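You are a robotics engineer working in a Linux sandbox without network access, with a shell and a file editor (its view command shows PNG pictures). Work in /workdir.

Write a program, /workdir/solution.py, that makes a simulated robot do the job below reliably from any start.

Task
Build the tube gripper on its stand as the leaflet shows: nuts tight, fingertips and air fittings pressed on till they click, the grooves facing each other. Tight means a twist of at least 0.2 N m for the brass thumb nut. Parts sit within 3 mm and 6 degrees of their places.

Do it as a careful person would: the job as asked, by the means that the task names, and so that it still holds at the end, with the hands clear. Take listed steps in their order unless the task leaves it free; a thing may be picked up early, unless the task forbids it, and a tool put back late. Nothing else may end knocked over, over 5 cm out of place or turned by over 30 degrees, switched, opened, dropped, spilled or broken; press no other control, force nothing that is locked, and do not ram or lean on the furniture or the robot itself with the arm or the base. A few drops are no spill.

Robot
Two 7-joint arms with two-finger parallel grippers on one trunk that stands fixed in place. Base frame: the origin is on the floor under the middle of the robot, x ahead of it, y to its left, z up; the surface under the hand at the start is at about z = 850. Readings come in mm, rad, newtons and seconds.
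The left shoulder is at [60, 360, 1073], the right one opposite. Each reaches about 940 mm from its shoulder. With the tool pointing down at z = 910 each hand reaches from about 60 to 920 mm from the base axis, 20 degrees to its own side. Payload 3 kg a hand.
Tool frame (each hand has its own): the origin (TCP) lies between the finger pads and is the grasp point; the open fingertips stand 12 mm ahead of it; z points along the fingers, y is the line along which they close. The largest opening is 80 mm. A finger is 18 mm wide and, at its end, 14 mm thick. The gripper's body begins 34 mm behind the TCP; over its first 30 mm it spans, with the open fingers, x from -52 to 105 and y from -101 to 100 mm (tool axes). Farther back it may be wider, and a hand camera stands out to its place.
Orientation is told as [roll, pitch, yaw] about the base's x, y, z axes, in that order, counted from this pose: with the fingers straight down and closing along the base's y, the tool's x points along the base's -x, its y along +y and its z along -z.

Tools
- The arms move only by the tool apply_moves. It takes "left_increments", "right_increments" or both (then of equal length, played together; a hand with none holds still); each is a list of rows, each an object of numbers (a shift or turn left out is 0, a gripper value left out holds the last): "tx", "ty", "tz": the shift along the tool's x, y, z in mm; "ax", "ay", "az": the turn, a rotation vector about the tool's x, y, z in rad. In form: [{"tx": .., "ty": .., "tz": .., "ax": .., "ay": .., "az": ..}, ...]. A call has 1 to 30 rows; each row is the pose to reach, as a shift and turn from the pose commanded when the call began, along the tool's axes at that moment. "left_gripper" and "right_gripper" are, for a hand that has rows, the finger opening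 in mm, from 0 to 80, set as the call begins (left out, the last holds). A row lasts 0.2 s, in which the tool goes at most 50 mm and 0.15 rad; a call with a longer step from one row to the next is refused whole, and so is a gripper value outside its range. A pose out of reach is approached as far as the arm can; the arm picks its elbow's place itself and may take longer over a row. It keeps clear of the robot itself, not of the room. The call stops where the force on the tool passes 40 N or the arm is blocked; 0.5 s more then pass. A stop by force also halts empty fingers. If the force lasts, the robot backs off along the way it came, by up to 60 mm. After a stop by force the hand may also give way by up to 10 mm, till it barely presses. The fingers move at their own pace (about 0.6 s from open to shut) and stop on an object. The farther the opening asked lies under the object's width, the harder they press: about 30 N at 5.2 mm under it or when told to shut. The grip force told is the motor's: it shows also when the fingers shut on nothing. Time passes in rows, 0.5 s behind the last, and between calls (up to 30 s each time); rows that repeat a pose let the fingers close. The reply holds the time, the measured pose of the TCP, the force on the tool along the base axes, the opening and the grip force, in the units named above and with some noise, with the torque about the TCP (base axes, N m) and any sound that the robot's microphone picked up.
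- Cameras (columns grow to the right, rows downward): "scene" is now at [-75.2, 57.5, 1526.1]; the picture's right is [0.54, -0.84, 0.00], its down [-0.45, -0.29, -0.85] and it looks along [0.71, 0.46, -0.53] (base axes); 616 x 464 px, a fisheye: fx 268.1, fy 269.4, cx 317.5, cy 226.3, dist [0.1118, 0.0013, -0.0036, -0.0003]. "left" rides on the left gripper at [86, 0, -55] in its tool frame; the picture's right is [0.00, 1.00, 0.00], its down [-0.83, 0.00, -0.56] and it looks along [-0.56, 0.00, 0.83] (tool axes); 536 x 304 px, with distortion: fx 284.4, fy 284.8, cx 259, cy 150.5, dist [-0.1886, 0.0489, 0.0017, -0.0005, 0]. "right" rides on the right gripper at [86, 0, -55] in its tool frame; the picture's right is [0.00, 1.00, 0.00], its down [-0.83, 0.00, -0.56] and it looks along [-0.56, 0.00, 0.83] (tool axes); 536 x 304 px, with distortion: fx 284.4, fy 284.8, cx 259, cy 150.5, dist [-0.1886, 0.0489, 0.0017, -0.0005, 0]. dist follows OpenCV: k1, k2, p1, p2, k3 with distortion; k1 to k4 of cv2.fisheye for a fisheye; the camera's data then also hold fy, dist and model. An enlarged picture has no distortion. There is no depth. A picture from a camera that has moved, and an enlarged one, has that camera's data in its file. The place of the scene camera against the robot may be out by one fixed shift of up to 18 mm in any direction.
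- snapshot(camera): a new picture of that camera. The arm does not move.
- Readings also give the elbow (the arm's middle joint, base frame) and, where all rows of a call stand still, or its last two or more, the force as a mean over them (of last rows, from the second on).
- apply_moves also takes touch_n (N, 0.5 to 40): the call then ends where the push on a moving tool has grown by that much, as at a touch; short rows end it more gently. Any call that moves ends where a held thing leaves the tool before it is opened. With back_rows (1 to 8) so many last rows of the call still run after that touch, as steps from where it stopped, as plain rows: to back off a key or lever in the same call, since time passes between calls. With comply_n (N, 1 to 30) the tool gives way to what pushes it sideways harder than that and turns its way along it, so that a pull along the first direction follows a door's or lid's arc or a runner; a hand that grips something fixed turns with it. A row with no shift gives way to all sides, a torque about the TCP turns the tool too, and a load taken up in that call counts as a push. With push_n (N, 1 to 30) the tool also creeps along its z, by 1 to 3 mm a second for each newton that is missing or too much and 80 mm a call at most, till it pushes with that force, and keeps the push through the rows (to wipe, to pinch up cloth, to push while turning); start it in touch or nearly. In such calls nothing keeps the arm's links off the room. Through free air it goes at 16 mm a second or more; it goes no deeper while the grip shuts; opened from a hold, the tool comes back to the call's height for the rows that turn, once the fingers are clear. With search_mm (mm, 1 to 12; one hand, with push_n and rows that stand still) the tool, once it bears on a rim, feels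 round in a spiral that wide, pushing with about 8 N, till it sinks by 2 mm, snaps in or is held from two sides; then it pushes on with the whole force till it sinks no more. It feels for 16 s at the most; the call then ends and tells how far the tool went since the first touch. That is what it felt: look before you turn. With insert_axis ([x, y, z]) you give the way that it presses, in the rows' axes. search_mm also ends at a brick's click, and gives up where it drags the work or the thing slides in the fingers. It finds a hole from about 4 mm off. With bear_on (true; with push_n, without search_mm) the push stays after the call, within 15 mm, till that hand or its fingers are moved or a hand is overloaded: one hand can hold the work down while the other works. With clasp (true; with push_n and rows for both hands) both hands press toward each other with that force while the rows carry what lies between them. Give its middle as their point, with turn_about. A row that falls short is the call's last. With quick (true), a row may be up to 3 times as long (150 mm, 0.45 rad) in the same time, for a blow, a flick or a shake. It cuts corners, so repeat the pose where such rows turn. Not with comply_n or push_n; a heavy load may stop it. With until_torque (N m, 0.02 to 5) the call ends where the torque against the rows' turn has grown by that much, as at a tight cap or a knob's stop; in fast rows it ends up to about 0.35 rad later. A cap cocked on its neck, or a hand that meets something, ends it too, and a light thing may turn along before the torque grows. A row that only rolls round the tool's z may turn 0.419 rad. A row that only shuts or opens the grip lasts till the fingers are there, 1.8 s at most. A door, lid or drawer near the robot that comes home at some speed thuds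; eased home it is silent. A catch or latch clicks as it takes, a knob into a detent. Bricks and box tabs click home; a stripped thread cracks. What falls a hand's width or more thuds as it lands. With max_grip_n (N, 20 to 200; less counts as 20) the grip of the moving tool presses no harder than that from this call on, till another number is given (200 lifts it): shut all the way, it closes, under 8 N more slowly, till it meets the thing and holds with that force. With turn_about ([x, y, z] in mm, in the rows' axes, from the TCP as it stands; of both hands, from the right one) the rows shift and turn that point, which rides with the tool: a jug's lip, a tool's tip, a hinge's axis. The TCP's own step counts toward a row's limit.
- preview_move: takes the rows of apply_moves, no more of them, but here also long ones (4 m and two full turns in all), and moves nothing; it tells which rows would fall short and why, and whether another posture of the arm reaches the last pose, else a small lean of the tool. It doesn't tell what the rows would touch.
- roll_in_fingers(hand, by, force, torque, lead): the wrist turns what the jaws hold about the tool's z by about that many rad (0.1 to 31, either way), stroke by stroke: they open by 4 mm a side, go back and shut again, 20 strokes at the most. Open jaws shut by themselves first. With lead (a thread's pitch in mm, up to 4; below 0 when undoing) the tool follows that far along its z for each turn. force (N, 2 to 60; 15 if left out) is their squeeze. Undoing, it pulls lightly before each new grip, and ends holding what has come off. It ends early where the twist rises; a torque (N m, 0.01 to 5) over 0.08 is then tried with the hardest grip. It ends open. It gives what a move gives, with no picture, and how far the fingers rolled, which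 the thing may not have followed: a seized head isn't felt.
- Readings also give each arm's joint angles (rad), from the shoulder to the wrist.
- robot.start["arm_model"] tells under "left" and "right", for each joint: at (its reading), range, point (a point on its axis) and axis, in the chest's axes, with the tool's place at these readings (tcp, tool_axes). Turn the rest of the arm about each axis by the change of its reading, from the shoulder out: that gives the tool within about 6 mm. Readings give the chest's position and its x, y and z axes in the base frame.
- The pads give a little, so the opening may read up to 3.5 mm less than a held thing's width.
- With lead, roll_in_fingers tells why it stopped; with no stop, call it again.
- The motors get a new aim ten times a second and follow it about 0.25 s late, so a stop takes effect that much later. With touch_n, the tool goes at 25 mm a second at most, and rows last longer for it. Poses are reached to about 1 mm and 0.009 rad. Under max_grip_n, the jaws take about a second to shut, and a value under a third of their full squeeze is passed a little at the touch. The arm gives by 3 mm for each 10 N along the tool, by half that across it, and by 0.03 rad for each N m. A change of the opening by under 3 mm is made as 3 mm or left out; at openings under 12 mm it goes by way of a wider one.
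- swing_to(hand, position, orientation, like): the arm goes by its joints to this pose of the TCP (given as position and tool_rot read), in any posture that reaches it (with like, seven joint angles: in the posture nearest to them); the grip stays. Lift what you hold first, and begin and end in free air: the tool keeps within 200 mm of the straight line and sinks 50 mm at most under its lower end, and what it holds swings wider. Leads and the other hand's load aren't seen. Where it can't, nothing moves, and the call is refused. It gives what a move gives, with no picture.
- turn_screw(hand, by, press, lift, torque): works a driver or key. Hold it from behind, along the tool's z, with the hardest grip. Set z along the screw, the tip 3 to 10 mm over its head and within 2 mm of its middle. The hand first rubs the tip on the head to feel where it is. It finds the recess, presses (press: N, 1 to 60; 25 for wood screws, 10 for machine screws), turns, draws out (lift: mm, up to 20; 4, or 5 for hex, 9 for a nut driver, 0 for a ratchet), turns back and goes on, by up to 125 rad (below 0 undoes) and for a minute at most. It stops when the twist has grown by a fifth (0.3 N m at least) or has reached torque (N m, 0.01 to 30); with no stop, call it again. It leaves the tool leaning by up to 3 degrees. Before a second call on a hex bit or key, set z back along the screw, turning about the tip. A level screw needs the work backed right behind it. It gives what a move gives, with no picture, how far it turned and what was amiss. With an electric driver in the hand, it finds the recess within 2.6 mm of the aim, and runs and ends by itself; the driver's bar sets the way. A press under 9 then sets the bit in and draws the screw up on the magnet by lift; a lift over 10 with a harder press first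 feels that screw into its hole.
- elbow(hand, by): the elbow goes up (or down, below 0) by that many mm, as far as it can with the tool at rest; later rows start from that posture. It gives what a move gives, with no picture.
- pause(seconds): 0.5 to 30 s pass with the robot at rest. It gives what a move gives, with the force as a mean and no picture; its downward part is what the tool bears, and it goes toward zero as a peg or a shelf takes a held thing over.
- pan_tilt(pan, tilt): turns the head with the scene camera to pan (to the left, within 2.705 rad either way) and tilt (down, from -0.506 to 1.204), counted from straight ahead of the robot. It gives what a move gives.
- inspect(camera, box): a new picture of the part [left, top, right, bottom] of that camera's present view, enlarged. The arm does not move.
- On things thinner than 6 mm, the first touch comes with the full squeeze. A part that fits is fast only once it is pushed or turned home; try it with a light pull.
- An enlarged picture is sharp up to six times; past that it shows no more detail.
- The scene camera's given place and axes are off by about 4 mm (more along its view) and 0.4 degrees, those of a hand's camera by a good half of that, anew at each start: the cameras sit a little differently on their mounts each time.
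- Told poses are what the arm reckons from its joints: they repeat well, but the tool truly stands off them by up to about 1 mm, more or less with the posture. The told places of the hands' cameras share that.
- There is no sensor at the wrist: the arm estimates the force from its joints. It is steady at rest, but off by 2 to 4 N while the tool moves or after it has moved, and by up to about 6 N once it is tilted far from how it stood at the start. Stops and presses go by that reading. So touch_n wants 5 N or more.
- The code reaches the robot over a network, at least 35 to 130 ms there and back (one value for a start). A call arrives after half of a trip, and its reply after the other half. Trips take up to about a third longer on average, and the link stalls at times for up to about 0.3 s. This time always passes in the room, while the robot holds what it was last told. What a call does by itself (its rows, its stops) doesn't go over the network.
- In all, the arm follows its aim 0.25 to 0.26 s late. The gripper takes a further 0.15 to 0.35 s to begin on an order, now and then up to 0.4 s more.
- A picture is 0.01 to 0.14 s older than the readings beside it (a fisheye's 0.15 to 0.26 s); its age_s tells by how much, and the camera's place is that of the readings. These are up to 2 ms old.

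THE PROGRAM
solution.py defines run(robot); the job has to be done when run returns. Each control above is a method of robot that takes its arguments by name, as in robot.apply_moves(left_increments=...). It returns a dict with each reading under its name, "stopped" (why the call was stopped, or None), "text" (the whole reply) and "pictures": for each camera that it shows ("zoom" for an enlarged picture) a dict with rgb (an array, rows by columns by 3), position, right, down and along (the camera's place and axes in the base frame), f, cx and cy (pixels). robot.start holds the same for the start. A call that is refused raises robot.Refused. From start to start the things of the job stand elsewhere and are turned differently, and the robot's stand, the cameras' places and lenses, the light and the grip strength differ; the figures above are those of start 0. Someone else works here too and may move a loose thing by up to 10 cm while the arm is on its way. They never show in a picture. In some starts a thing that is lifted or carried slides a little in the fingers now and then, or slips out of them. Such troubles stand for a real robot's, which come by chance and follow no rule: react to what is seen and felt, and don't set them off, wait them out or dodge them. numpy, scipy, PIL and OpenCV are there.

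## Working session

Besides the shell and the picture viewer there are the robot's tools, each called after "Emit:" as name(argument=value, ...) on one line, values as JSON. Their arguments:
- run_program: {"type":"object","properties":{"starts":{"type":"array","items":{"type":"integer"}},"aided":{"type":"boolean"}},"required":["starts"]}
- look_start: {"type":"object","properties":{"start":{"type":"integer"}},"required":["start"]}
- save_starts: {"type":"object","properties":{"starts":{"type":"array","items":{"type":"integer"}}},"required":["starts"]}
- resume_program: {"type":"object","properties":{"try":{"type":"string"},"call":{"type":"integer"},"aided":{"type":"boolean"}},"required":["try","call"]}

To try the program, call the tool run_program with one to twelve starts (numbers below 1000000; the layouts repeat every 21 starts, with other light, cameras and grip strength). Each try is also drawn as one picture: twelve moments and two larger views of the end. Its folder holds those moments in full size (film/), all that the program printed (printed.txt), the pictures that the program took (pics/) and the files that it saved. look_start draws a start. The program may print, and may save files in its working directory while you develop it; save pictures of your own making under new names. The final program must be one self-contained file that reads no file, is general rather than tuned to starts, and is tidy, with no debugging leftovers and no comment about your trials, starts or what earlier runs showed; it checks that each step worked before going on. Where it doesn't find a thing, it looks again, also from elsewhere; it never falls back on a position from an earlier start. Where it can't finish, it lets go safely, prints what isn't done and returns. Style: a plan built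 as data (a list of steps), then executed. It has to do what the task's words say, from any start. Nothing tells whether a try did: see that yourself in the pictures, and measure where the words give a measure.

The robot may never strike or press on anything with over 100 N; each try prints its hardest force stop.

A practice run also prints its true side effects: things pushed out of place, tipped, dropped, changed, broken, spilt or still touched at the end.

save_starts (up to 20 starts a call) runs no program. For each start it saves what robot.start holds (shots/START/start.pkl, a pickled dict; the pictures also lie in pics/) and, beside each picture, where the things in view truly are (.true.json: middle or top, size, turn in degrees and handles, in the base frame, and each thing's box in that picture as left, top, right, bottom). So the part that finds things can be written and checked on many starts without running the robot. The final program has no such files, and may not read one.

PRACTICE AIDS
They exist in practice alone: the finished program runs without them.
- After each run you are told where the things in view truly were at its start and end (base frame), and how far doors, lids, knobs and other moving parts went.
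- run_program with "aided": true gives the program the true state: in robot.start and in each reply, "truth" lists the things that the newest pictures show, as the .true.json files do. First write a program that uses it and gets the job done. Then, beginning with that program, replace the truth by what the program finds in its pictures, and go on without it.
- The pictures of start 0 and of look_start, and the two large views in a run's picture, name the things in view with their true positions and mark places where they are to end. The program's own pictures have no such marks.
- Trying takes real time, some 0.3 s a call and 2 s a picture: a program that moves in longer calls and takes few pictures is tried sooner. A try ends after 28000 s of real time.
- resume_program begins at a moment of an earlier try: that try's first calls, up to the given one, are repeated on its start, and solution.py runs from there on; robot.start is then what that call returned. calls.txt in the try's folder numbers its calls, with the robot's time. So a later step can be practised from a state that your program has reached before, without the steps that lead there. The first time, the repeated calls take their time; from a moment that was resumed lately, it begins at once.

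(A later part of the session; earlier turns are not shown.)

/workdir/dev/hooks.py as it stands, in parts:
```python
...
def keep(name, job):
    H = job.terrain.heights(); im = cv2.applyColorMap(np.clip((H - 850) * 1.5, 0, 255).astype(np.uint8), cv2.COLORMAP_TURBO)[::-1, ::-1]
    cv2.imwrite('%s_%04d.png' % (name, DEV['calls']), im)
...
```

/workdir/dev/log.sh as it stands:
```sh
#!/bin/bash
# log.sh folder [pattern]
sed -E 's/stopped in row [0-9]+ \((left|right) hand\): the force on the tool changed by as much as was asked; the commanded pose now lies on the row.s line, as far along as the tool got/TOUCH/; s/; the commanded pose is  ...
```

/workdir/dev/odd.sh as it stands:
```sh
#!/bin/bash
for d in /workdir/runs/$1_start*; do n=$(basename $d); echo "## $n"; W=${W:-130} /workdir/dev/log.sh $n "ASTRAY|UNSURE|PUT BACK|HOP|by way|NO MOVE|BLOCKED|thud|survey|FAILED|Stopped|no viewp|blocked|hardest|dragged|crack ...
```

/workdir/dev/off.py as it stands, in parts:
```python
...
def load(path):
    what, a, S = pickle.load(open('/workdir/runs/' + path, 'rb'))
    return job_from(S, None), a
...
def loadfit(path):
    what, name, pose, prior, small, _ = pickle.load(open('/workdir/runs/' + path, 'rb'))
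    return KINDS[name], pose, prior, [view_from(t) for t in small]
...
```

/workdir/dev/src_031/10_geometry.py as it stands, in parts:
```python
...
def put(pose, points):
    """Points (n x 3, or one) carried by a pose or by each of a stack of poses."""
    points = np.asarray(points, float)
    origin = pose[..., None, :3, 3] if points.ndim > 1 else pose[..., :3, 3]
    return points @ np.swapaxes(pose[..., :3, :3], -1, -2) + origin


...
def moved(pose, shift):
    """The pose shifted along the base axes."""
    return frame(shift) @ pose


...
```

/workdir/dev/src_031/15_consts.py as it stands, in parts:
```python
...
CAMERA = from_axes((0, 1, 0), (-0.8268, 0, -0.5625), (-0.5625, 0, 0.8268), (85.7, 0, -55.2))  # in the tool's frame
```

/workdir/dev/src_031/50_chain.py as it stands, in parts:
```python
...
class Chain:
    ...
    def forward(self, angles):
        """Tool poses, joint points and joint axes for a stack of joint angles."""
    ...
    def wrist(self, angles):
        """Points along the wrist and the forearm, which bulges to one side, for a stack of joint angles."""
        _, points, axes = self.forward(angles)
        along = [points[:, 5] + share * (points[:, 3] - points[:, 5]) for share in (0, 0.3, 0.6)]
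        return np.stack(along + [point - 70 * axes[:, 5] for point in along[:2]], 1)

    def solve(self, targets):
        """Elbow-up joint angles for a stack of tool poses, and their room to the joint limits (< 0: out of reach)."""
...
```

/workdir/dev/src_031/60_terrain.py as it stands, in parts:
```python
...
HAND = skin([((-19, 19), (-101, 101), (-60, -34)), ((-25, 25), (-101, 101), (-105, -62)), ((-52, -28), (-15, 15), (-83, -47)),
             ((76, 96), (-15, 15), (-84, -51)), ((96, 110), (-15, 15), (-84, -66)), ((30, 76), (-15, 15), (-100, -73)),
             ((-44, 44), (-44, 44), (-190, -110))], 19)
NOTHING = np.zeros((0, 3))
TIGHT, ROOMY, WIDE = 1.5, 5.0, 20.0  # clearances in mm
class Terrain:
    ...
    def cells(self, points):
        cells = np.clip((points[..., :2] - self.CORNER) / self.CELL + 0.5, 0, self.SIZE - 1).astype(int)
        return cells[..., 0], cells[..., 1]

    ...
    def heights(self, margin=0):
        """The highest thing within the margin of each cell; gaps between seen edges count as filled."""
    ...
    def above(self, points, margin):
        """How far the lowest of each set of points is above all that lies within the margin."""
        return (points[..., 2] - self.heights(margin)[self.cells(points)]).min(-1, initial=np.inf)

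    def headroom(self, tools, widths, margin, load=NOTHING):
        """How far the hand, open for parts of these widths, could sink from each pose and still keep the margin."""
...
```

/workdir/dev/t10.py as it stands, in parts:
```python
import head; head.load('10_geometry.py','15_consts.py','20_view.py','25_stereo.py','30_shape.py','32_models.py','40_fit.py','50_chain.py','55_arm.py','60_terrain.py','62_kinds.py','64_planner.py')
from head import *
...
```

Emit:
run_program(starts=[65,66,67,68,71,72,73,75,76,80])

```text
start 65: the program ran to its end; ended at 1793 s after 1109 calls; force stops 0; side effects: none; picture: runs/036_start65/film.png
truly, at the start (base frame, mm): service stand middle [676.0, 143.0, 873.0], turned -93.0 degrees; gripper body middle [747.0, 385.0, 891.0], turned 73.0 degrees; gripper finger middle [607.0, 344.0, 885.0], turned 59.0 degrees; jaw sensor middle [547.0, 27.0, 879.0], turned -43.0 degrees; gripper finger middle [593.0, 281.0, 885.0], turned -31.0 degrees; jaw sensor middle [621.0, -252.0, 871.0], turned 56.0 degrees; grooved fingertip middle [684.0, -13.0, 869.0], turned 35.0 degrees; brass thumb nut middle [769.0, -47.0, 866.0], turned 77.0 degrees; air fitting middle [558.0, 109.0, 865.0], turned 161.0 degrees; grooved fingertip middle [641.0, -105.0, 869.0], turned 54.0 degrees; brass thumb nut middle [787.0, 146.0, 866.0], turned 4.0 degrees; air fitting middle [577.0, -174.0, 857.0], turned -107.0 degrees; gripper kit board middle [668.0, 143.0, 860.0], turned -93.0 degrees; blank tube middle [571.0, 576.0, 905.0], turned -90.0 degrees; gripper leaflet middle [933.0, 161.0, 983.0], turned -89.0 degrees
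truly, at the end (base frame, mm): service stand middle [676.0, 143.0, 873.0], turned -93.0 degrees; gripper body middle [672.0, 143.0, 908.0], turned -93.0 degrees; gripper finger middle [686.0, 103.0, 949.0], turned -93.0 degrees; jaw sensor middle [644.0, 90.0, 900.0], turned -1.0 degrees; gripper finger middle [690.0, 181.0, 949.0], turned 88.0 degrees; jaw sensor middle [649.0, 198.0, 900.0], turned 98.0 degrees; grooved fingertip middle [689.0, 155.0, 975.0], turned 87.0 degrees; brass thumb nut middle [685.0, 84.0, 939.0], turned 56.0 degrees; air fitting middle [645.0, 126.0, 898.0], turned -154.0 degrees; grooved fingertip middle [687.0, 129.0, 975.0], turned -93.0 degrees; brass thumb nut middle [691.0, 200.0, 939.0], turned -110.0 degrees; air fitting middle [647.0, 162.0, 898.0], turned -115.0 degrees; blank tube middle [571.0, 576.0, 905.0], turned -90.0 degrees; sample tube middle [571.0, 628.0, 905.0], turned -90.0 degrees; cream tube rack middle [585.0, 640.0, 881.0], turned -90.0 degrees
The gripper is built.

start 66: the program ran to its end; ended at 1647 s after 991 calls; force stops 0; side effects: none; picture: runs/036_start66/film.png
truly, at the start (base frame, mm): service stand middle [683.0, 139.0, 873.0], turned -90.0 degrees; gripper body middle [719.0, 440.0, 891.0], turned 68.0 degrees; gripper finger middle [552.0, 356.0, 885.0], turned 88.0 degrees; jaw sensor middle [528.0, 87.0, 871.0], turned -98.0 degrees; gripper finger middle [564.0, 137.0, 885.0], turned -98.0 degrees; jaw sensor middle [518.0, 44.0, 871.0], turned -133.0 degrees; grooved fingertip middle [706.0, -125.0, 869.0], turned 99.0 degrees; brass thumb nut middle [797.0, 264.0, 866.0], turned -126.0 degrees; air fitting middle [715.0, -187.0, 857.0], turned -32.0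 degrees; grooved fingertip middle [799.0, -53.0, 869.0], turned 74.0 degrees; brass thumb nut middle [662.0, -114.0, 866.0], turned 5.0 degrees; air fitting middle [624.0, -198.0, 857.0], turned 23.0 degrees; gripper kit board middle [675.0, 139.0, 860.0], turned -90.0 degrees
truly, at the end (base frame, mm): service stand middle [684.0, 139.0, 873.0], turned -90.0 degrees; gripper body middle [679.0, 139.0, 908.0], turned -90.0 degrees; gripper finger middle [695.0, 100.0, 949.0], turned -90.0 degrees; jaw sensor middle [653.0, 193.0, 900.0], turned -73.0 degrees; gripper finger middle [696.0, 178.0, 949.0], turned 90.0 degrees; jaw sensor middle [653.0, 85.0, 900.0], turned -113.0 degrees; grooved fingertip middle [695.0, 125.0, 975.0], turned -91.0 degrees; brass thumb nut middle [695.0, 81.0, 939.0], turned -165.0 degrees; air fitting middle [653.0, 121.0, 898.0], turned -173.0 degrees; grooved fingertip middle [695.0, 152.0, 975.0], turned 90.0 degrees; brass thumb nut middle [696.0, 197.0, 939.0], turned -26.0 degrees; air fitting middle [653.0, 157.0, 898.0], turned -134.0 degrees; cream tube rack middle [585.0, 690.0, 881.0], turned -90.0 degrees
The gripper is built.

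start 67: the program ran to its end; ended at 1607 s after 994 calls; force stops 0; side effects: none; picture: runs/036_start67/film.png
truly, at the start (base frame, mm): service stand middle [604.0, 52.0, 873.0], turned -91.0 degrees; gripper body middle [648.0, 242.0, 891.0], turned 69.0 degrees; gripper finger middle [528.0, 440.0, 877.0], turned 4.0 degrees; jaw sensor middle [517.0, 87.0, 879.0], turned -5.0 degrees; gripper finger middle [476.0, -67.0, 885.0], turned -78.0 degrees; jaw sensor middle [488.0, -163.0, 879.0], turned -118.0 degrees; grooved fingertip middle [638.0, -227.0, 869.0], turned 60.0 degrees; brass thumb nut middle [686.0, -215.0, 866.0], turned 178.0 degrees; air fitting middle [499.0, 43.0, 865.0], turned 73.0 degrees; grooved fingertip middle [642.0, -109.0, 869.0], turned 82.0 degrees; brass thumb nut middle [770.0, -215.0, 858.0], turned -44.0 degrees; air fitting middle [523.0, -329.0, 857.0], turned 92.0 degrees; gripper kit board middle [596.0, 52.0, 860.0], turned -91.0 degrees; gripper leaflet middle [887.0, 111.0, 983.0], turned -87.0 degrees
truly, at the end (base frame, mm): service stand middle [604.0, 52.0, 873.0], turned -91.0 degrees; gripper body middle [600.0, 52.0, 908.0], turned -90.0 degrees; gripper finger middle [616.0, 91.0, 949.0], turned 90.0 degrees; jaw sensor middle [574.0, -2.0, 900.0], turned -69.0 degrees; gripper finger middle [615.0, 13.0, 949.0], turned -91.0 degrees; jaw sensor middle [574.0, 106.0, 900.0], turned -63.0 degrees; grooved fingertip middle [616.0, 39.0, 975.0], turned -91.0 degrees; brass thumb nut middle [616.0, -6.0, 939.0], turned -176.0 degrees; air fitting middle [574.0, 70.0, 898.0], turned 139.0 degrees; grooved fingertip middle [616.0, 65.0, 975.0], turned 89.0 degrees; brass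 thumb nut middle [616.0, 110.0, 939.0], turned -45.0 degrees; air fitting middle [574.0, 34.0, 898.0], turned 95.0 degrees; cream tube rack middle [535.0, 590.0, 881.0], turned -90.0 degrees; lab beaker middle [680.0, 540.0, 897.0], turned -70.0 degrees
The gripper is built.

start 68: the program ran to its end; ended at 1464 s after 923 calls; force stops 0; side effects: none; picture: runs/036_start68/film.png
truly, at the start (base frame, mm): service stand middle [618.0, 60.0, 873.0], turned -90.0 degrees; gripper body middle [654.0, 308.0, 891.0], turned -61.0 degrees; gripper finger middle [513.0, 264.0, 885.0], turned 91.0 degrees; jaw sensor middle [500.0, -132.0, 879.0], turned -114.0 degrees; gripper finger middle [521.0, 162.0, 885.0], turned 117.0 degrees; jaw sensor middle [720.0, -232.0, 879.0], turned 144.0 degrees; grooved fingertip middle [727.0, 95.0, 869.0], turned -79.0 degrees; brass thumb nut middle [731.0, -13.0, 866.0], turned -135.0 degrees; air fitting middle [474.0, 32.0, 859.0], turned -162.0 degrees; grooved fingertip middle [668.0, -229.0, 869.0], turned -166.0 degrees; brass thumb nut middle [668.0, -133.0, 866.0], turned -153.0 degrees; air fitting middle [588.0, 180.0, 865.0], turned 36.0 degrees; gripper kit board middle [610.0, 60.0, 860.0], turned -90.0 degrees; gripper leaflet middle [892.0, 125.0, 983.0], turned -95.0 degrees; lab beaker middle [680.0, 540.0, 897.0], turned -70.0 degrees; conical flask middle [790.0, 500.0, 922.0], turned -90.0 degrees
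truly, at the end (base frame, mm): service stand middle [619.0, 60.0, 873.0], turned -90.0 degrees; gripper body middle [615.0, 60.0, 908.0], turned -90.0 degrees; gripper finger middle [631.0, 21.0, 949.0], turned -91.0 degrees; jaw sensor middle [589.0, 114.0, 900.0], turned -54.0 degrees; gripper finger middle [631.0, 99.0, 949.0], turned 91.0 degrees; jaw sensor middle [589.0, 6.0, 900.0], turned 137.0 degrees; grooved fingertip middle [631.0, 46.0, 975.0], turned -90.0 degrees; brass thumb nut middle [631.0, 118.0, 939.0], turned -141.0 degrees; air fitting middle [589.0, 78.0, 898.0], turned -161.0 degrees; grooved fingertip middle [631.0, 73.0, 975.0], turned 90.0 degrees; brass thumb nut middle [631.0, 2.0, 939.0], turned 178.0 degrees; air fitting middle [589.0, 42.0, 898.0], turned 168.0 degrees; cream tube rack middle [535.0, 590.0, 881.0], turned -90.0 degrees; lab beaker middle [680.0, 540.0, 897.0], turned -70.0 degrees
The gripper is built.

start 71: the program ran to its end; ended at 1614 s after 1022 calls; force stops 0; side effects: none; picture: runs/036_start71/film.png
truly, at the start (base frame, mm): service stand middle [618.0, 210.0, 873.0], turned -90.0 degrees; gripper body middle [699.0, 487.0, 891.0], turned -96.0 degrees; gripper finger middle [501.0, 463.0, 885.0], turned 123.0 degrees; jaw sensor middle [575.0, 31.0, 879.0], turned -137.0 degrees; gripper finger middle [486.0, 328.0, 885.0], turned -93.0 degrees; jaw sensor middle [486.0, -29.0, 879.0], turned 17.0 degrees; grooved fingertip middle [770.0, 67.0, 861.0], turned 115.0 degrees; brass thumb nut middle [635.0, 373.0, 866.0], turned 129.0 degrees; air fitting middle [552.0, -140.0, 857.0], turned 22.0 degrees; grooved fingertip middle [754.0, -79.0, 859.0], turned 91.0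 degrees; brass thumb nut middle [765.0, 252.0, 858.0], turned 16.0 degrees; air fitting middle [603.0, -96.0, 865.0], turned -17.0 degrees; gripper kit board middle [610.0, 210.0, 860.0], turned -90.0 degrees
truly, at the end (base frame, mm): service stand middle [618.0, 210.0, 873.0], turned -90.0 degrees; gripper body middle [614.0, 209.0, 908.0], turned -90.0 degrees; gripper finger middle [630.0, 171.0, 949.0], turned -89.0 degrees; jaw sensor middle [588.0, 264.0, 900.0], turned -157.0 degrees; gripper finger middle [630.0, 248.0, 949.0], turned 90.0 degrees; jaw sensor middle [587.0, 155.0, 900.0], turned 63.0 degrees; grooved fingertip middle [629.0, 196.0, 975.0], turned -90.0 degrees; brass thumb nut middle [630.0, 151.0, 939.0], turned -1.0 degrees; air fitting middle [588.0, 192.0, 898.0], turned -152.0 degrees; grooved fingertip middle [630.0, 223.0, 975.0], turned 90.0 degrees; brass thumb nut middle [630.0, 267.0, 939.0], turned -42.0 degrees; air fitting middle [588.0, 228.0, 898.0], turned 130.0 degrees; blank tube middle [521.0, 676.0, 905.0], turned -90.0 degrees; sample tube middle [521.0, 728.0, 905.0], turned -90.0 degrees; cream tube rack middle [535.0, 740.0, 881.0], turned -90.0 degrees
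The gripper is built.

start 72: the program ran to its end; ended at 1751 s after 1055 calls; force stops 0; side effects: none; picture: runs/036_start72/film.png
truly, at the start (base frame, mm): service stand middle [663.0, 188.0, 873.0], turned -88.0 degrees; gripper body middle [692.0, 486.0, 891.0], turned -10.0 degrees; gripper finger middle [568.0, 551.0, 877.0], turned 145.0 degrees; jaw sensor middle [637.0, -36.0, 879.0], turned -111.0 degrees; gripper finger middle [539.0, 468.0, 885.0], turned 141.0 degrees; jaw sensor middle [614.0, -104.0, 879.0], turned -145.0 degrees; grooved fingertip middle [811.0, 45.0, 860.0], turned -28.0 degrees; brass thumb nut middle [780.0, -50.0, 866.0], turned -52.0 degrees; air fitting middle [527.0, -113.0, 857.0], turned 158.0 degrees; grooved fingertip middle [811.0, 94.0, 859.0], turned -178.0 degrees; brass thumb nut middle [654.0, 40.0, 866.0], turned 72.0 degrees; air fitting middle [554.0, 251.0, 865.0], turned -33.0 degrees; gripper kit board middle [655.0, 188.0, 860.0], turned -88.0 degrees; blank tube middle [571.0, 676.0, 905.0], turned -90.0 degrees
truly, at the end (base frame, mm): service stand middle [663.0, 188.0, 873.0], turned -87.0 degrees; gripper body middle [658.0, 188.0, 908.0], turned -87.0 degrees; gripper finger middle [673.0, 228.0, 949.0], turned 93.0 degrees; jaw sensor middle [630.0, 240.0, 900.0], turned -102.0 degrees; gripper finger middle [676.0, 150.0, 949.0], turned -87.0 degrees; jaw sensor middle [635.0, 133.0, 900.0], turned -105.0 degrees; grooved fingertip middle [675.0, 175.0, 975.0], turned -88.0 degrees; brass thumb nut middle [672.0, 247.0, 939.0], turned -34.0 degrees; air fitting middle [633.0, 169.0, 898.0], turned 14.0 degrees; grooved fingertip middle [674.0, 202.0, 975.0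], turned 92.0 degrees; brass thumb nut middle [677.0, 131.0, 939.0], turned 53.0 degrees; air fitting middle [632.0, 205.0, 898.0], turned 142.0 degrees; blank tube middle [571.0, 676.0, 905.0], turned -90.0 degrees; sample tube middle [571.0, 728.0, 905.0], turned -90.0 degrees; glass test tube middle [597.0, 727.0, 905.0], turned -90.0 degrees
The gripper is built.

start 73: the program ran to its end; ended at 1636 s after 1041 calls; force stops 0; side effects: none; picture: runs/036_start73/film.png
truly, at the start (base frame, mm): service stand middle [618.0, 210.0, 873.0], turned -90.0 degrees; gripper body middle [694.0, 405.0, 891.0], turned -170.0 degrees; gripper finger middle [491.0, 511.0, 885.0], turned 120.0 degrees; jaw sensor middle [509.0, 266.0, 879.0], turned -46.0 degrees; gripper finger middle [508.0, 210.0, 885.0], turned -160.0 degrees; jaw sensor middle [470.0, -11.0, 871.0], turned -21.0 degrees; grooved fingertip middle [782.0, -77.0, 861.0], turned -26.0 degrees; brass thumb nut middle [635.0, -14.0, 866.0], turned 47.0 degrees; air fitting middle [549.0, -85.0, 865.0], turned -160.0 degrees; grooved fingertip middle [603.0, 40.0, 869.0], turned -44.0 degrees; brass thumb nut middle [704.0, -43.0, 866.0], turned -19.0 degrees; air fitting middle [605.0, -92.0, 865.0], turned 50.0 degrees; gripper kit board middle [610.0, 210.0, 860.0], turned -90.0 degrees; blank tube middle [521.0, 676.0, 905.0], turned -90.0 degrees; lab beaker middle [680.0, 690.0, 897.0], turned -70.0 degrees; conical flask middle [790.0, 650.0, 922.0], turned -90.0 degrees
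truly, at the end (base frame, mm): service stand middle [618.0, 210.0, 873.0], turned -90.0 degrees; gripper body middle [614.0, 209.0, 908.0], turned -90.0 degrees; gripper finger middle [629.0, 248.0, 949.0], turned 89.0 degrees; jaw sensor middle [587.0, 155.0, 900.0], turned 11.0 degrees; gripper finger middle [630.0, 171.0, 949.0], turned -90.0 degrees; jaw sensor middle [588.0, 264.0, 900.0], turned 26.0 degrees; grooved fingertip middle [629.0, 223.0, 975.0], turned 90.0 degrees; brass thumb nut middle [630.0, 267.0, 939.0], turned -6.0 degrees; air fitting middle [588.0, 228.0, 898.0], turned 176.0 degrees; grooved fingertip middle [630.0, 196.0, 975.0], turned -90.0 degrees; brass thumb nut middle [629.0, 151.0, 939.0], turned -54.0 degrees; air fitting middle [587.0, 192.0, 898.0], turned -148.0 degrees; blank tube middle [521.0, 676.0, 905.0], turned -90.0 degrees; cream tube rack middle [535.0, 740.0, 881.0], turned -90.0 degrees
The gripper is built.

start 75: the program ran to its end; ended at 1705 s after 1012 calls; force stops 0; side effects: none; picture: runs/036_start75/film.png
truly, at the start (base frame, mm): service stand middle [653.0, 45.0, 873.0], turned -90.0 degrees; gripper body middle [704.0, 247.0, 891.0], turned 16.0 degrees; gripper finger middle [551.0, 155.0, 885.0], turned 29.0 degrees; jaw sensor middle [550.0, -122.0, 879.0], turned -146.0 degrees; gripper finger middle [654.0, 428.0, 877.0], turned -143.0 degrees; jaw sensor middle [616.0, -204.0, 879.0], turned -57.0 degrees; grooved fingertip middle [784.0, -1.0, 860.0], turned 0.0 degrees; brass thumb nut middle [737.0, -202.0, 866.0], turned -107.0 degrees; air fitting middle [549.0, 216.0, 865.0], turned -46.0 degrees; grooved fingertip middle [741.0, 137.0, 869.0],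 turned -53.0 degrees; brass thumb nut middle [761.0, -155.0, 866.0], turned 15.0 degrees; air fitting middle [724.0, -262.0, 865.0], turned -52.0 degrees; gripper kit board middle [645.0, 45.0, 860.0], turned -90.0 degrees; blank tube middle [571.0, 526.0, 905.0], turned -90.0 degrees; sample tube middle [571.0, 578.0, 905.0], turned -90.0 degrees; glass test tube middle [597.0, 577.0, 905.0], turned -90.0 degrees
truly, at the end (base frame, mm): service stand middle [653.0, 45.0, 873.0], turned -90.0 degrees; gripper body middle [649.0, 45.0, 908.0], turned -90.0 degrees; gripper finger middle [665.0, 83.0, 949.0], turned 91.0 degrees; jaw sensor middle [623.0, -9.0, 900.0], turned -93.0 degrees; gripper finger middle [665.0, 6.0, 949.0], turned -89.0 degrees; jaw sensor middle [623.0, 99.0, 900.0], turned 78.0 degrees; grooved fingertip middle [665.0, 31.0, 975.0], turned -90.0 degrees; brass thumb nut middle [665.0, -13.0, 939.0], turned -105.0 degrees; air fitting middle [623.0, 63.0, 898.0], turned 140.0 degrees; grooved fingertip middle [665.0, 58.0, 975.0], turned 90.0 degrees; brass thumb nut middle [665.0, 103.0, 939.0], turned 0.0 degrees; air fitting middle [623.0, 27.0, 898.0], turned -173.0 degrees; blank tube middle [571.0, 526.0, 905.0], turned -90.0 degrees; sample tube middle [571.0, 578.0, 905.0], turned -90.0 degrees; glass test tube middle [597.0, 577.0, 905.0], turned -90.0 degrees; cream tube rack middle [585.0, 590.0, 881.0], turned -90.0 degrees
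The gripper is built.

start 76: the program ran to its end; ended at 1888 s after 1146 calls; force stops 0; side effects: none; picture: runs/036_start76/film.png
truly, at the start (base frame, mm): service stand middle [674.0, 75.0, 873.0], turned -91.0 degrees; gripper body middle [748.0, 347.0, 891.0], turned 118.0 degrees; gripper finger middle [551.0, 220.0, 885.0], turned 147.0 degrees; jaw sensor middle [637.0, -199.0, 879.0], turned 139.0 degrees; gripper finger middle [629.0, 272.0, 885.0], turned 166.0 degrees; jaw sensor middle [516.0, -121.0, 871.0], turned -123.0 degrees; grooved fingertip middle [716.0, -142.0, 869.0], turned -32.0 degrees; brass thumb nut middle [789.0, 12.0, 866.0], turned -80.0 degrees; air fitting middle [513.0, 7.0, 857.0], turned 16.0 degrees; grooved fingertip middle [815.0, -78.0, 860.0], turned 62.0 degrees; brass thumb nut middle [807.0, 63.0, 863.0], turned 86.0 degrees; air fitting middle [549.0, -270.0, 857.0], turned -148.0 degrees; gripper kit board middle [666.0, 75.0, 860.0], turned -91.0 degrees; blank tube middle [571.0, 526.0, 905.0], turned -90.0 degrees
truly, at the end (base frame, mm): service stand middle [675.0, 75.0, 873.0], turned -91.0 degrees; gripper body middle [671.0, 75.0, 908.0], turned -90.0 degrees; gripper finger middle [687.0, 114.0, 949.0], turned 90.0 degrees; jaw sensor middle [645.0, 129.0, 900.0], turned 154.0 degrees; gripper finger middle [687.0, 36.0, 949.0], turned -90.0 degrees; jaw sensor middle [645.0, 21.0, 900.0], turned -40.0 degrees; grooved fingertip middle [687.0, 89.0, 975.0], turned 89.0 degrees; brass thumb nut middle [686.0, 17.0, 939.0], turned 33.0 degrees; air fitting middle [645.0, 57.0, 898.0], turned 136.0 degrees; grooved fingertip middle [687.0, 62.0, 975.0], turned -90.0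 degrees; brass thumb nut middle [687.0, 133.0, 939.0], turned -138.0 degrees; air fitting middle [645.0, 93.0, 898.0], turned -137.0 degrees; blank tube middle [571.0, 526.0, 905.0], turned -90.0 degrees; cream tube rack middle [585.0, 590.0, 881.0], turned -90.0 degrees; lab beaker middle [730.0, 540.0, 897.0], turned -70.0 degrees
The gripper is built.

start 80: the program ran to its end; ended at 1521 s after 956 calls; force stops 0; side effects: none; picture: runs/036_start80/film.png
truly, at the start (base frame, mm): service stand middle [741.0, 213.0, 873.0], turned -92.0 degrees; gripper body middle [786.0, 461.0, 891.0], turned 44.0 degrees; gripper finger middle [630.0, 305.0, 885.0], turned 93.0 degrees; jaw sensor middle [742.0, -93.0, 879.0], turned -29.0 degrees; gripper finger middle [585.0, 524.0, 859.0], turned 65.0 degrees; jaw sensor middle [570.0, 86.0, 871.0], turned 26.0 degrees; grooved fingertip middle [728.0, 4.0, 869.0], turned -103.0 degrees; brass thumb nut middle [865.0, -3.0, 863.0], turned -95.0 degrees; air fitting middle [616.0, 21.0, 865.0], turned -164.0 degrees; grooved fingertip middle [762.0, 40.0, 869.0], turned 144.0 degrees; brass thumb nut middle [729.0, 89.0, 866.0], turned -108.0 degrees; air fitting middle [486.0, -124.0, 857.0], turned 33.0 degrees; gripper kit board middle [733.0, 214.0, 860.0], turned -92.0 degrees; gripper leaflet middle [999.0, 257.0, 983.0], turned -89.0 degrees
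truly, at the end (base frame, mm): service stand middle [741.0, 214.0, 873.0], turned -92.0 degrees; gripper body middle [737.0, 213.0, 908.0], turned -91.0 degrees; gripper finger middle [752.0, 174.0, 949.0], turned -91.0 degrees; jaw sensor middle [710.0, 160.0, 900.0], turned -2.0 degrees; gripper finger middle [754.0, 252.0, 949.0], turned 89.0 degrees; jaw sensor middle [712.0, 268.0, 900.0], turned 54.0 degrees; grooved fingertip middle [753.0, 226.0, 975.0], turned 88.0 degrees; brass thumb nut middle [754.0, 271.0, 939.0], turned 176.0 degrees; air fitting middle [711.0, 232.0, 898.0], turned -162.0 degrees; grooved fingertip middle [753.0, 200.0, 975.0], turned -90.0 degrees; brass thumb nut middle [751.0, 155.0, 939.0], turned -113.0 degrees; air fitting middle [710.0, 196.0, 898.0], turned 22.0 degrees; sample tube middle [621.0, 728.0, 905.0], turned -90.0 degrees
truly, parts that move: left glassware cupboard door turns from 0 (shut) to 108 (open) degrees: 0 at the start, 0 to 0 on the way, 0 at the end
The gripper is built.
```

```bash
cd /workdir; N=12 W=150 dev/odd.sh 036 | head -120; cat runs/03[126]_*/log.txt | grep SOUND | sed 's/.*heard://' | sort | uniq -c
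```

```text
## 036_start65
 417 655s ASTRAY (array([451.12, -49.05, 883.89]),)
 448 711s ASTRAY (array([509.84, 14.99, 924.97]),)
 458 721s examine left thumb nut 0.35 score -7 col 0.40 at [530.1 21.1 862.5] up [0.83 -0.02 0.56] low 849.9 UNSURE
 734 1142s pregrasp fingertip 0.01 score -59 col 0.14 at [641.5 -107.3 870. ] up [0.01 0. 1. ] low 858.9 d [-0.08 -3.25 -0.11] [-0. -0. 0.2] deg UNSUR
 734 1142s ASTRAY (array([641.61, -104.02, 870.09]),)
 749 1167s examine right fingertip 0.28 score -18 col 0.06 at [622.2 -110.3 875.9] up [0.55 -0.6 -0.58] low 858.3 UNSURE
 944 1498s examine left air fitting 0.45 score 5 col 0.10 at [550.5 33.2 873.5] up [-0.05 -0.08 1. ] low 859.3 UNSURE
## 036_start66
## 036_start67
 243 397s ASTRAY (array([553.15, -8.83, 962.77]),)
 754 1181s examine right air fitting 0.41 score 1 col 0.37 at [479. -165.8 873.2] up [-0.12 0.02 -0.99] low 858.6 UNSURE
## 036_start68
## 036_start71
 153 207s NO MOVE
 158 226s dragged [-0. -63.21 0. ] TOUCH
 169 239s NO MOVE
 173 256s dragged [-0. -63.21 0. ] None
 438 675s pregrasp thumb nut 0.07 score -45 col 0.04 at [770. 252.1 860. ] up [-0.01 -0. 1. ] low 851.9 d [4.27 0.13 0.94] [-0. -0. 0.] deg UNSURE
 438 675s ASTRAY (array([765.69, 251.93, 859.05]),)
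 449 687s examine left thumb nut 0.42 score 2 col 0.02 at [742.3 253. 863.9] up [0.98 -0.03 -0.19] low 850.0 UNSURE
 769 1177s examine right air fitting 0.47 score 8 col 0.10 at [481.1 -30.5 875. ] up [0.1 -0.01 0.99] low 860.7 UNSURE
 792 1218s examine left air fitting 0.47 score 7 col 0.02 at [577.2 33.1 876.6] up [-0.05 -0.06 1. ] low 862.4 UNSURE
 896 1403s examine left air fitting 0.47 score 7 col 0.02 at [578.6 29.3 877.2] up [0.08 -0.04 1. ] low 863.0 UNSURE
## 036_start72
 115 162s examine left thumb nut 0.53 score 17 at [817.1 113.8 868.1] up [0.99 0. -0.12] low 854.7 UNSURE
 839 1356s NO MOVE
 846 1377s dragged [-25.55 10.58 0. ] None
 866 1416s by way of home
## 036_start73
 228 361s ASTRAY (array([560. , 393.68, 929.37]),)
 238 373s examine left finger 0.35 score -16 at [555.9 391.1 884.8] up [0.01 -0. 1. ] low 857.6 UNSURE
 292 471s pregrasp thumb nut 0.09 score -43 col 0.04 at [702.8 -43.1 866.7] up [0. -0. 1.] low 858.7 d [-1.06 0.62 -0.34] [0. 0. 0.] deg UNSURE
 292 471s ASTRAY (array([703.86, -43.71, 867.04]),)
 302 483s examine right thumb nut 0.24 score -21 col 0.02 at [712.2 -43. 871.1] up [0.83 0.13 0.54] low 858.5 UNSURE
 879 1362s descent stopped in row 6 (right hand): the arm was blocked (hand on something outside) [8.28 3.99 -5.78] gap 23.5 14
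 881 1365s ASTRAY (array([404.2 , -81.4 , 858.13]),)
 991 1563s ASTRAY (array([548.73, 181.31, 953.16]),)
1001 1573s examine left jaw sensor 0.43 score 1 col 0.09 at [573.8 180.4 874.9] up [-0.75 -0.02 0.67] low 856.9 UNSURE
## 036_start75
 629 1020s ASTRAY (array([526.84, -0.97, 912.9 ]),)
## 036_start76
 167 235s examine right thumb nut 0.17 score -31 col 0.02 at [775.4 -48.7 861.3] up [0.73 0.02 0.68] low 849.3 UNSURE
## 036_start80
 728 1133s ASTRAY (array([731.66, 46.73, 920.23]),)
    115  snap 'snap'
```

```bash
cd /workdir; W=220 dev/log.sh 036_start73 | awk '$1>=835 && $1<=915'; grep -l "hand on something\|was blocked" runs/0[23]*/log.txt; grep -h "was blocked" runs/0[23]*/log.txt | cut -c1-200; ls runs/036_start73/fits | awk '$1>="0860" && $1<"0900"'; ls runs/036_start73/state
```

```text
 845 1300s examine right air fitting 0.91 score 58 col 0.81 at [548.6 -83.2 864.7] up [1. 0. -0.01] low 857.6
 845 1300s move right rest width 28 tcp in part [-6.1 9.7 14. ] pick [5. -70.] put [-0. 45.] to [394. -70. 858.] up [-0.94 0.34 0. ] cpu 165 mem 212
 849 1315s pregrasp air fitting 0.81 score 40 col 0.86 at [548.5 -83.5 865.8] up [-0.97 0.26 -0.01] low 858.9 d [-0.07 -0.3 -0.35] [-0. 0. -0.3] deg
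 854 1321s descent None [0.23 0.01 0.2 ] gap 26.9 28
 858 1329s in hand air fitting 0.85 score 45 col 0.72 at [404.1 -79.1 871.6] up [-0.94 0.34 0.01] low 864.7 d [0.32 0.47 -0.62] [-0.4 -0.4 0.6] deg
 871 1344s examine right air fitting 0.87 score 53 col 0.84 at [404.2 -81.4 857. ] up [1. -0. -0.01] low 849.9
 871 1344s move right final width 14 tcp in part [-8.8 0. 24.8] pick [51. -45.] put [-40. 0.] to [588. 226. 884.] up [0. -0. 1.] cpu 169 mem 212
 875 1358s pregrasp air fitting 0.87 score 48 col 0.86 at [404.4 -81.5 857.4] up [-1. -0. -0.01] low 850.3 d [0.17 -0.1 -0.71] [0. 0. 0.1] deg
 879 1362s descent stopped in row 6 (right hand): the arm was blocked (hand on something outside) [8.28 3.99 -5.78] gap 23.5 14
 881 1365s ASTRAY (array([404.2 , -81.4 , 858.13]),)
 891 1378s examine right air fitting 0.88 score 54 col 0.84 at [404.3 -81.2 857.1] up [-1. -0.02 -0.01] low 850.0
 891 1378s move right final width 14 tcp in part [8.5 0. 21.1] pick [-21. 135.] put [70. 150.] to [588. 226. 884.] up [-0. 0. 1.] cpu 173 mem 212
 894 1384s pregrasp air fitting 0.90 score 50 at [403.5 -80.1 856.9] up [1. 0. -0.01] low 849.8 d [-0.77 1.04 -1.23] [0.1 0.1 -0. ] deg
 899 1391s descent None [0. 0.1 -0.41] gap 12.6 14
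 903 1398s work 0.78 score 552 at [617.5 208.5 922.5] up [0. 0. 1.] low 859.1 d [-0.13 -0.03 -0.18] [0.1 0. 0.6] deg
 905 1400s in hand air fitting 0.86 score 43 at [587.6 225.4 918.2] up [0.01 0. 1. ] low 904.1 d [0.56 0.22 -0.23] [-0.1 0.3 0. ] deg
 905 1400s room -1.22
 909 1405s lower TOUCH [0.83 -0.52 7.06] [3.5, 1.6, -2.2]
 910 1422s search [1.03 0.58 0.96] | stops so far: 1
runs/022_start6/log.txt
runs/036_start73/log.txt
 389   559s lower stopped in row 6 (left hand): the arm was blocked (forearm on something outside); the commanded pose is now the measured one [ 1.02 -1.47 22.71] [3.6, -0.3, 1.6]
 390   562s search [-0.18 -1.47 11.41]  | hardest press of base, trunk or arm so far: 56 N | stops so far: 2 | stopped in row 3 (left hand): the arm was blocked; the commanded pose is now the measured
 400   572s lower stopped in row 7 (left hand): the arm was blocked (forearm on something outside); the commanded pose is now the measured one [-0.38 -0.8   6.82] [2.1, -1.4, 1.7]
 401   573s search [-0.48 -0.4   7.72]  | hardest press of base, trunk or arm so far: 56 N | stops so far: 4 | stopped in row 3 (left hand): the arm was blocked (forearm on something outside); the com
 411   582s lower stopped in row 5 (left hand): the arm was blocked (forearm on something outside); the commanded pose is now the measured one [-0.39 -0.12  7.96] [4.1, 0.7, 2.0]
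 412   583s search [-0.49 -0.22  8.86]  | hardest press of base, trunk or arm so far: 66 N | stops so far: 6 | stopped in row 3 (left hand): the arm was blocked (forearm on something outside); the com
 879  1362s descent stopped in row 6 (right hand): the arm was blocked (hand on something outside); the commanded pose is now the measured one [ 8.28  3.99 -5.78] gap 23.5 14
0871_examine.jpg
0871_examine.pkl
0875_pregrasp.jpg
0875_pregrasp.pkl
0891_examine.jpg
0891_examine.pkl
0894_pregrasp.jpg
0894_pregrasp.pkl
0107_step.pkl
0148_step.pkl
0176_over.pkl
0181_step.pkl
0206_over.pkl
0210_step.pkl
0272_over.pkl
0276_step.pkl
0340_over.pkl
0496_step.pkl
0533_over.pkl
0670_step.pkl
0695_over.pkl
0709_step.pkl
0771_over.pkl
0785_step.pkl
0815_over.pkl
0834_step.pkl
0908_over.pkl
0928_step.pkl
0957_over.pkl
0961_step.pkl
1035_over.pkl
```

```bash
cd /workdir/dev; cat > t43.py <<'EOF'
from off import *
job,a=load('036_start73/state/0908_over.pkl')
t=job.terrain; arm=job.arms[1]
kind,pose,prior,views=loadfit('036_start73/fits/0875_pregrasp.pkl')
tool=views[0].pose@inv(arm.correction)@inv(CAMERA)
print(tool.round(2))
tool[2,3]-=0
keep('/tmp/t',job)
tcp=np.array([404.2,-81.4,858.]); 
ang,room=arm.chain.solve(tool[None]); print(ang,room, arm.chain.wrist(ang).round(), t.above(arm.chain.wrist(ang),45))
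EOF
python t43.py; ls /tmp/t_*; ls ../runs/036_start73/pics | head -3; ls ../runs/036_start73/film; sed -n 872,882p ../runs/036_start73/calls.txt
```

```text
[[ -0.45   0.71  -0.55 411.44]
 [  0.45   0.7    0.55 -88.59]
 [  0.78   0.    -0.63 886.89]
 [  0.     0.     0.     1.  ]]
[[0.28 0.25 0.11 2.34 0.86 1.17 0.56]] [0.69] [[[ 458. -202. 1075.]
  [ 383. -234. 1161.]
  [ 308. -266. 1246.]
  [ 433. -261. 1046.]
  [ 358. -293. 1132.]]] [195.45]
/tmp/t_0000.png
000_left.json
000_left.png
000_right.json
00_0s.png
01_40s.png
02_97s.png
03_163s.png
04_263s.png
05_373s.png
06_580s.png
07_795s.png
08_982s.png
09_1152s.png
10_1424s.png
11_1636s.png
872 1352.6 s apply_moves
873 1355.4 s apply_moves
874 1357.8 s apply_moves
875 1357.8 s inspect
876 1358.9 s apply_moves
877 1359.9 s apply_moves
878 1360.8 s apply_moves
879 1362.5 s apply_moves
880 1363.6 s apply_moves
881 1364.8 s apply_moves
882 1366.5 s apply_moves
```

View /workdir/runs/036_start73/film.png

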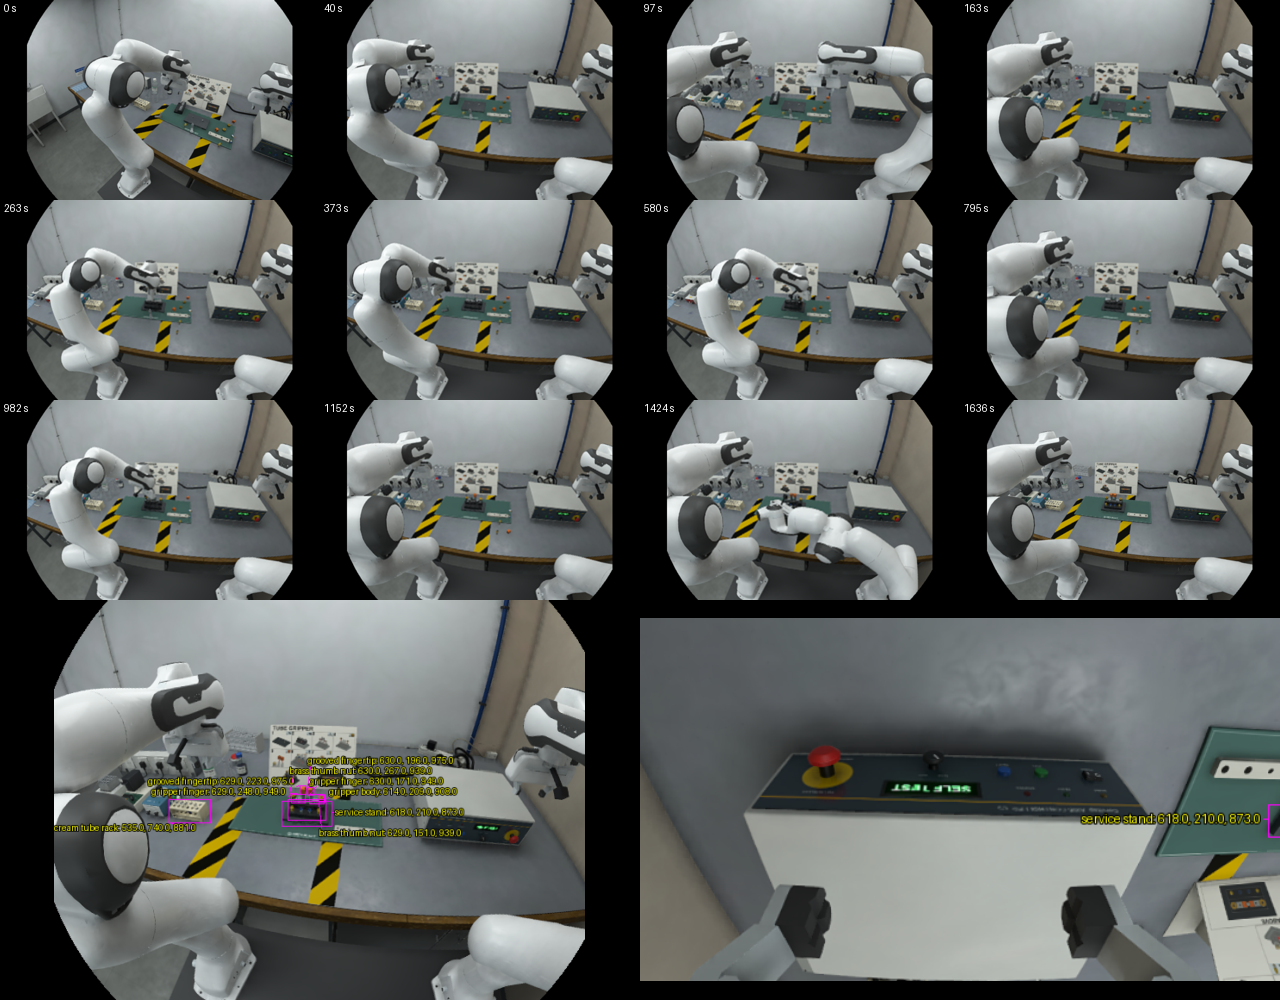

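```bash
cd /workdir/dev; cat > t44.py <<'EOF'
from off import *
for st in ('0834_step','0908_over'):
  job,a=load('036_start73/state/%s.pkl'%st)
  t=job.terrain; arm=job.arms[1]
  kind,pose,prior,views=loadfit('036_start73/fits/0875_pregrasp.pkl')
  tool=views[0].pose@inv(arm.correction)@inv(CAMERA)
  tool[2,3]-=20+8.5-10
  print(st,tool[:3,3], t.headroom(tool[None],14,TIGHT))
  H=t.heights()
  for x in range(560,400,-10): print(x,' '.join('%3d'%(H[t.cells(np.array([x,y,0.]))]-851) for y in range(-100,-330,-10)))
  print('   ',' '.join('%3d'%-y for y in range(-100,-330,-10)))
  P=put(tool,HAND); d=P[:,2]-t.heights(8.5)[t.cells(P)]
  for k in np.argsort(d)[:5]: print(HAND[k],P[k].round(),d[k].round(1))
ang,_=arm.chain.solve(tool[None]); _,pts,ax=arm.chain.forward(ang); print(put(inv(tool),pts[0]).round(), (ax[0]@tool[:3,:3]).round(2), pts[0].round())
EOF
python t44.py
```

```text
0834_step [411.44 -88.59 868.39] [2.07]
560   8   0   0   0   0   0   0   0   0   0   0   0   0   0   0 147   0   0   0   0   0   0   0
550   8   0   0   0   0   0   0   0   0   0   0   0   0   0   0 147   0   0   0   0   0   0   0
540   8   0   0   0   0   0   0   0   0   0   0   0   0   0 132 148 148 148 148 148 148 148 149
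530   8   0   0   0   0   0   0   0   0   0   0   0   0   0   0   0   0   0   0  62  63   0   0
520   8   0   0   0   0   0   0   0   0   0   0   0   0   0   0   0   0   0   0   0   0   0   0
510   8   0   0   0   0   0   0   0   0   0   0   0   0   0   0   0   0   0   0   0   0   0   0
500   8   0   0   0   0   0   0   0   0   0   0   0   0   0   0   0   0   0   0   0   0   0   0
490   8   0   0   0   0   0   0   0   0   0   0   0   0   0   0   0   0   0   0   0   0   0   0
480   0   0   0   0   0   0   0   0   0   0   0   0   0   0   0   0   0   0   0   0   0   0   0
470   0   0   0   0   0   0   0   0   0   0   0   0   0   0   0   0   0   0   0   0   0   0   0
460   0   0   0   0   0   0   0   0   0   0   0   0   0   0   0   0   0   0   0   0   0   0   0
450   0   0   0   0   0   0   0   0   0   0   0   0   0   0   0   0   0   0   0   0   0   0   0
440   0   0   0   0   0   0   0   0   0   0   0   0   0   0   0   0   0   0   0   0   0   0   0
430   0   0   0   0   0   0   0   0   0   0   0   0   0   0   0   0   0   0   0   0   0   0   0
420   0   0   0   0   0   0   0   0   0   0   0   0   0   0   0   0   0   0   0   0   0   0   0
410   0   0   0   0   0   0   0   0   0   0   0   0   0   0   0   0   0   0   0   0   0   0   0
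    100 110 120 130 140 150 160 170 180 190 200 210 220 230 240 250 260 270 280 290 300 310 320
[-52. -15. -47.] [ 450. -148.  858.] 6.8
[-52.   0. -47.] [ 460. -138.  858.] 6.8
[-52.  15. -47.] [ 471. -127.  858.] 6.8
[-40. -15. -47.] [ 444. -143.  867.] 16.1
[-40.   0. -47.] [ 455. -132.  867.] 16.1
0908_over [411.44 -88.59 868.39] [2.07]
560   8   0   0   0   0   0   0   0   0   0   0   0   0   0   0 147   0   0   0   0   0   0   0
550   8   0   0   0   0   0   0   0   0   0   0   0   0   0   0 147   0   0   0   0   0   0   0
540   8   0   0   0   0   0   0   0   0   0   0   0   0   0 132 148 148 148 148 148 148 148 149
530   8   0   0   0   0   0   0   0   0   0   0   0   0   0   0   0   0   0   0  62  63   0   0
520   8   0   0   0   0   0   0   0   0   0   0   0   0   0   0   0   0   0   0   0   0   0   0
510   8   0   0   0   0   0   0   0   0   0   0   0   0   0   0   0   0   0   0   0   0   0   0
500   8   0   0   0   0   0   0   0   0   0   0   0   0   0   0   0   0   0   0   0   0   0   0
490   8   0   0   0   0   0   0   0   0   0   0   0   0   0   0   0   0   0   0   0   0   0   0
480   0   0   0   0   0   0   0   0   0   0   0   0   0   0   0   0   0   0   0   0   0   0   0
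470   0   0   0   0   0   0   0   0   0   0   0   0   0   0   0   0   0   0   0   0   0   0   0
460   0   0   0   0   0   0   0   0   0   0   0   0   0   0   0   0   0   0   0   0   0   0   0
450   0   0   0   0   0   0   0   0   0   0   0   0   0   0   0   0   0   0   0   0   0   0   0
440   0   0   0   0   0   0   0   0   0   0   0   0   0   0   0   0   0   0   0   0   0   0   0
430   0   0   0   0   0   0   0   0   0   0   0   0   0   0   0   0   0   0   0   0   0   0   0
420   0   0   0   0   0   0   0   0   0   0   0   0   0   0   0   0   0   0   0   0   0   0   0
410   0   0   0   0   0   0   0   0   0   0   0   0   0   0   0   0   0   0   0   0   0   0   0
    100 110 120 130 140 150 160 170 180 190 200 210 220 230 240 250 260 270 280 290 300 310 320
[-52. -15. -47.] [ 450. -148.  858.] 6.8
[-52.   0. -47.] [ 460. -138.  858.] 6.8
[-52.  15. -47.] [ 471. -127.  858.] 6.8
[-40. -15. -47.] [ 444. -143.  867.] 16.1
[-40.   0. -47.] [ 455. -132.  867.] 16.1
[[ 194. -441.  -87.]
 [ 194. -441.  -87.]
 [ 400. -361. -312.]
 [ 363. -288. -321.]
 [  76.  -45. -207.]
 [  76.  -45. -207.]
 [   0.   -0. -100.]] [[ 0.78  0.   -0.63]
 [ 0.55  0.49  0.68]
 [ 0.65  0.25 -0.71]
 [ 0.61  0.39  0.69]
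 [-0.78  0.46  0.42]
 [ 0.51  0.86  0.  ]
 [-0.   -0.    1.  ]] [[  60. -360. 1073.]
 [  60. -360. 1073.]
 [ 148. -335. 1376.]
 [ 221. -305. 1352.]
 [ 459. -200. 1058.]
 [ 459. -200. 1058.]
 [ 466. -144.  932.]]
```

```bash
cd /workdir; dev/e.sh <<'EOF'
sub('60_terrain.py', "((-44, 44), (-44, 44), (-190, -110))], 19)", "((-44, 44), (-44, 44), (-290, -110))], 19)")
EOF
python build.py; cd dev; cat > t45.py <<'EOF'
from off import *
job,a=load('036_start73/state/0834_step.pkl')
t=job.terrain; arm=job.arms[1]
kind,pose,prior,views=loadfit('036_start73/fits/0875_pregrasp.pkl')
tool=views[0].pose@inv(arm.correction)@inv(CAMERA)
print(len(HAND))
for dz in (0,10,20):
    T=moved(tool,(0,0,-dz)); P=put(T,HAND); d=P[:,2]-t.heights(8.5)[t.cells(P)]; k=d.argmin()
    print(dz,t.headroom(T[None],14,TIGHT),HAND[k],P[k].round(),d[k].round(1))
H=t.heights()
for x in range(700,520,-10): print(x,' '.join('%3d'%(H[t.cells(np.array([x,y,0.]))]-851) for y in range(-200,-400,-10)))
EOF
python t45.py; grep -n "def skin" -A12 ../src/30_shape.py
```

```text
1957 lines
626
0 [-12.97] [ -44.   -26.4 -218. ] [ 531. -247.  990.] -8.7
10 [-22.97] [ -44.   -26.4 -218. ] [ 531. -247.  980.] -18.7
20 [-32.97] [ -44.   -26.4 -218. ] [ 531. -247.  970.] -28.7
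700   0   0   0   0  17 143   0   0   0   0   0   0   0   0   0   0   0   0   0   0
690   0   0   0   0  15 145   0   0   0   0   0   0   0   0   0   0   0   0   0   0
680   0   0   0   0   6 145  12   0   0   0   0   0   0   0   0   0   0   0   0   0
670   0   0   0   0   0 145   0   0   0   0   0   0   0   0   0   0   0   0   0   0
660   0   0   0   0   0 145   0   0   0   0   0   0   0   0   0   0   0   0   0   0
650   0   0   0   0   0 145   0   0   0   0   0   0   0   0   0   0   0   0   0   0
640   0   0   0   0   0 145   0   0   0   0   0   0   0   0   0   0   0   0   0   0
630   0   0   0   0   0 145   0   0   0   0   0   0   0   0   0   0   0   0   0   0
620   0   0   0   0   0 145   0   0   0   0   0   0   0   0   0   0   0   0   0   0
610   0   0   0   0   0 147   0   0   0   0   0   0   0   0   0   0   0   0   0   0
600   0   0   0   0   0 147   0   0   0   0   0   0   0   0   0   0   0   0   0   0
590   0   0   0   0   0 147   0   0   0   0   0   0   0   0   0   0   0   0   0   0
580   0   0   0   0   0 147   0   0   0   0   0   0   0   0   0   0   0   0   0   0
570   0   0   0   0   0 147   0   0   0   0   0   0   0   0   0   0   0   0   0   0
560   0   0   0   0   0 147   0   0   0   0   0   0   0   0   0   0   0   0   0   0
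550   0   0   0   0   0 147   0   0   0   0   0   0   0   0   0   0   0   0   0   0
540   0   0   0   0 132 148 148 148 148 148 148 148 149 149 149 148 148 148 148 149
530   0   0   0   0   0   0   0   0   0  62  63   0   0   0   0   0  59  60   0   0
96:def skin(boxes, spacing):
97-    """Points all over the faces of these boxes."""
98-    points = []
99-    for box in np.array(boxes, float):
100-        grid = np.array(list(product(*(np.linspace(low, high, int((high - low) / spacing) + 2) for low, high in box))))
101-        points.append(grid[(np.isclose(grid, box[:, 0]) | np.isclose(grid, box[:, 1])).any(1)])
102-    return np.vstack(points)
103-
104-
105-def circle(count):
106-    angles = np.arange(count) * 2 * np.pi / count
107-    return np.column_stack([np.cos(angles), np.sin(angles), np.zeros(count)])
```

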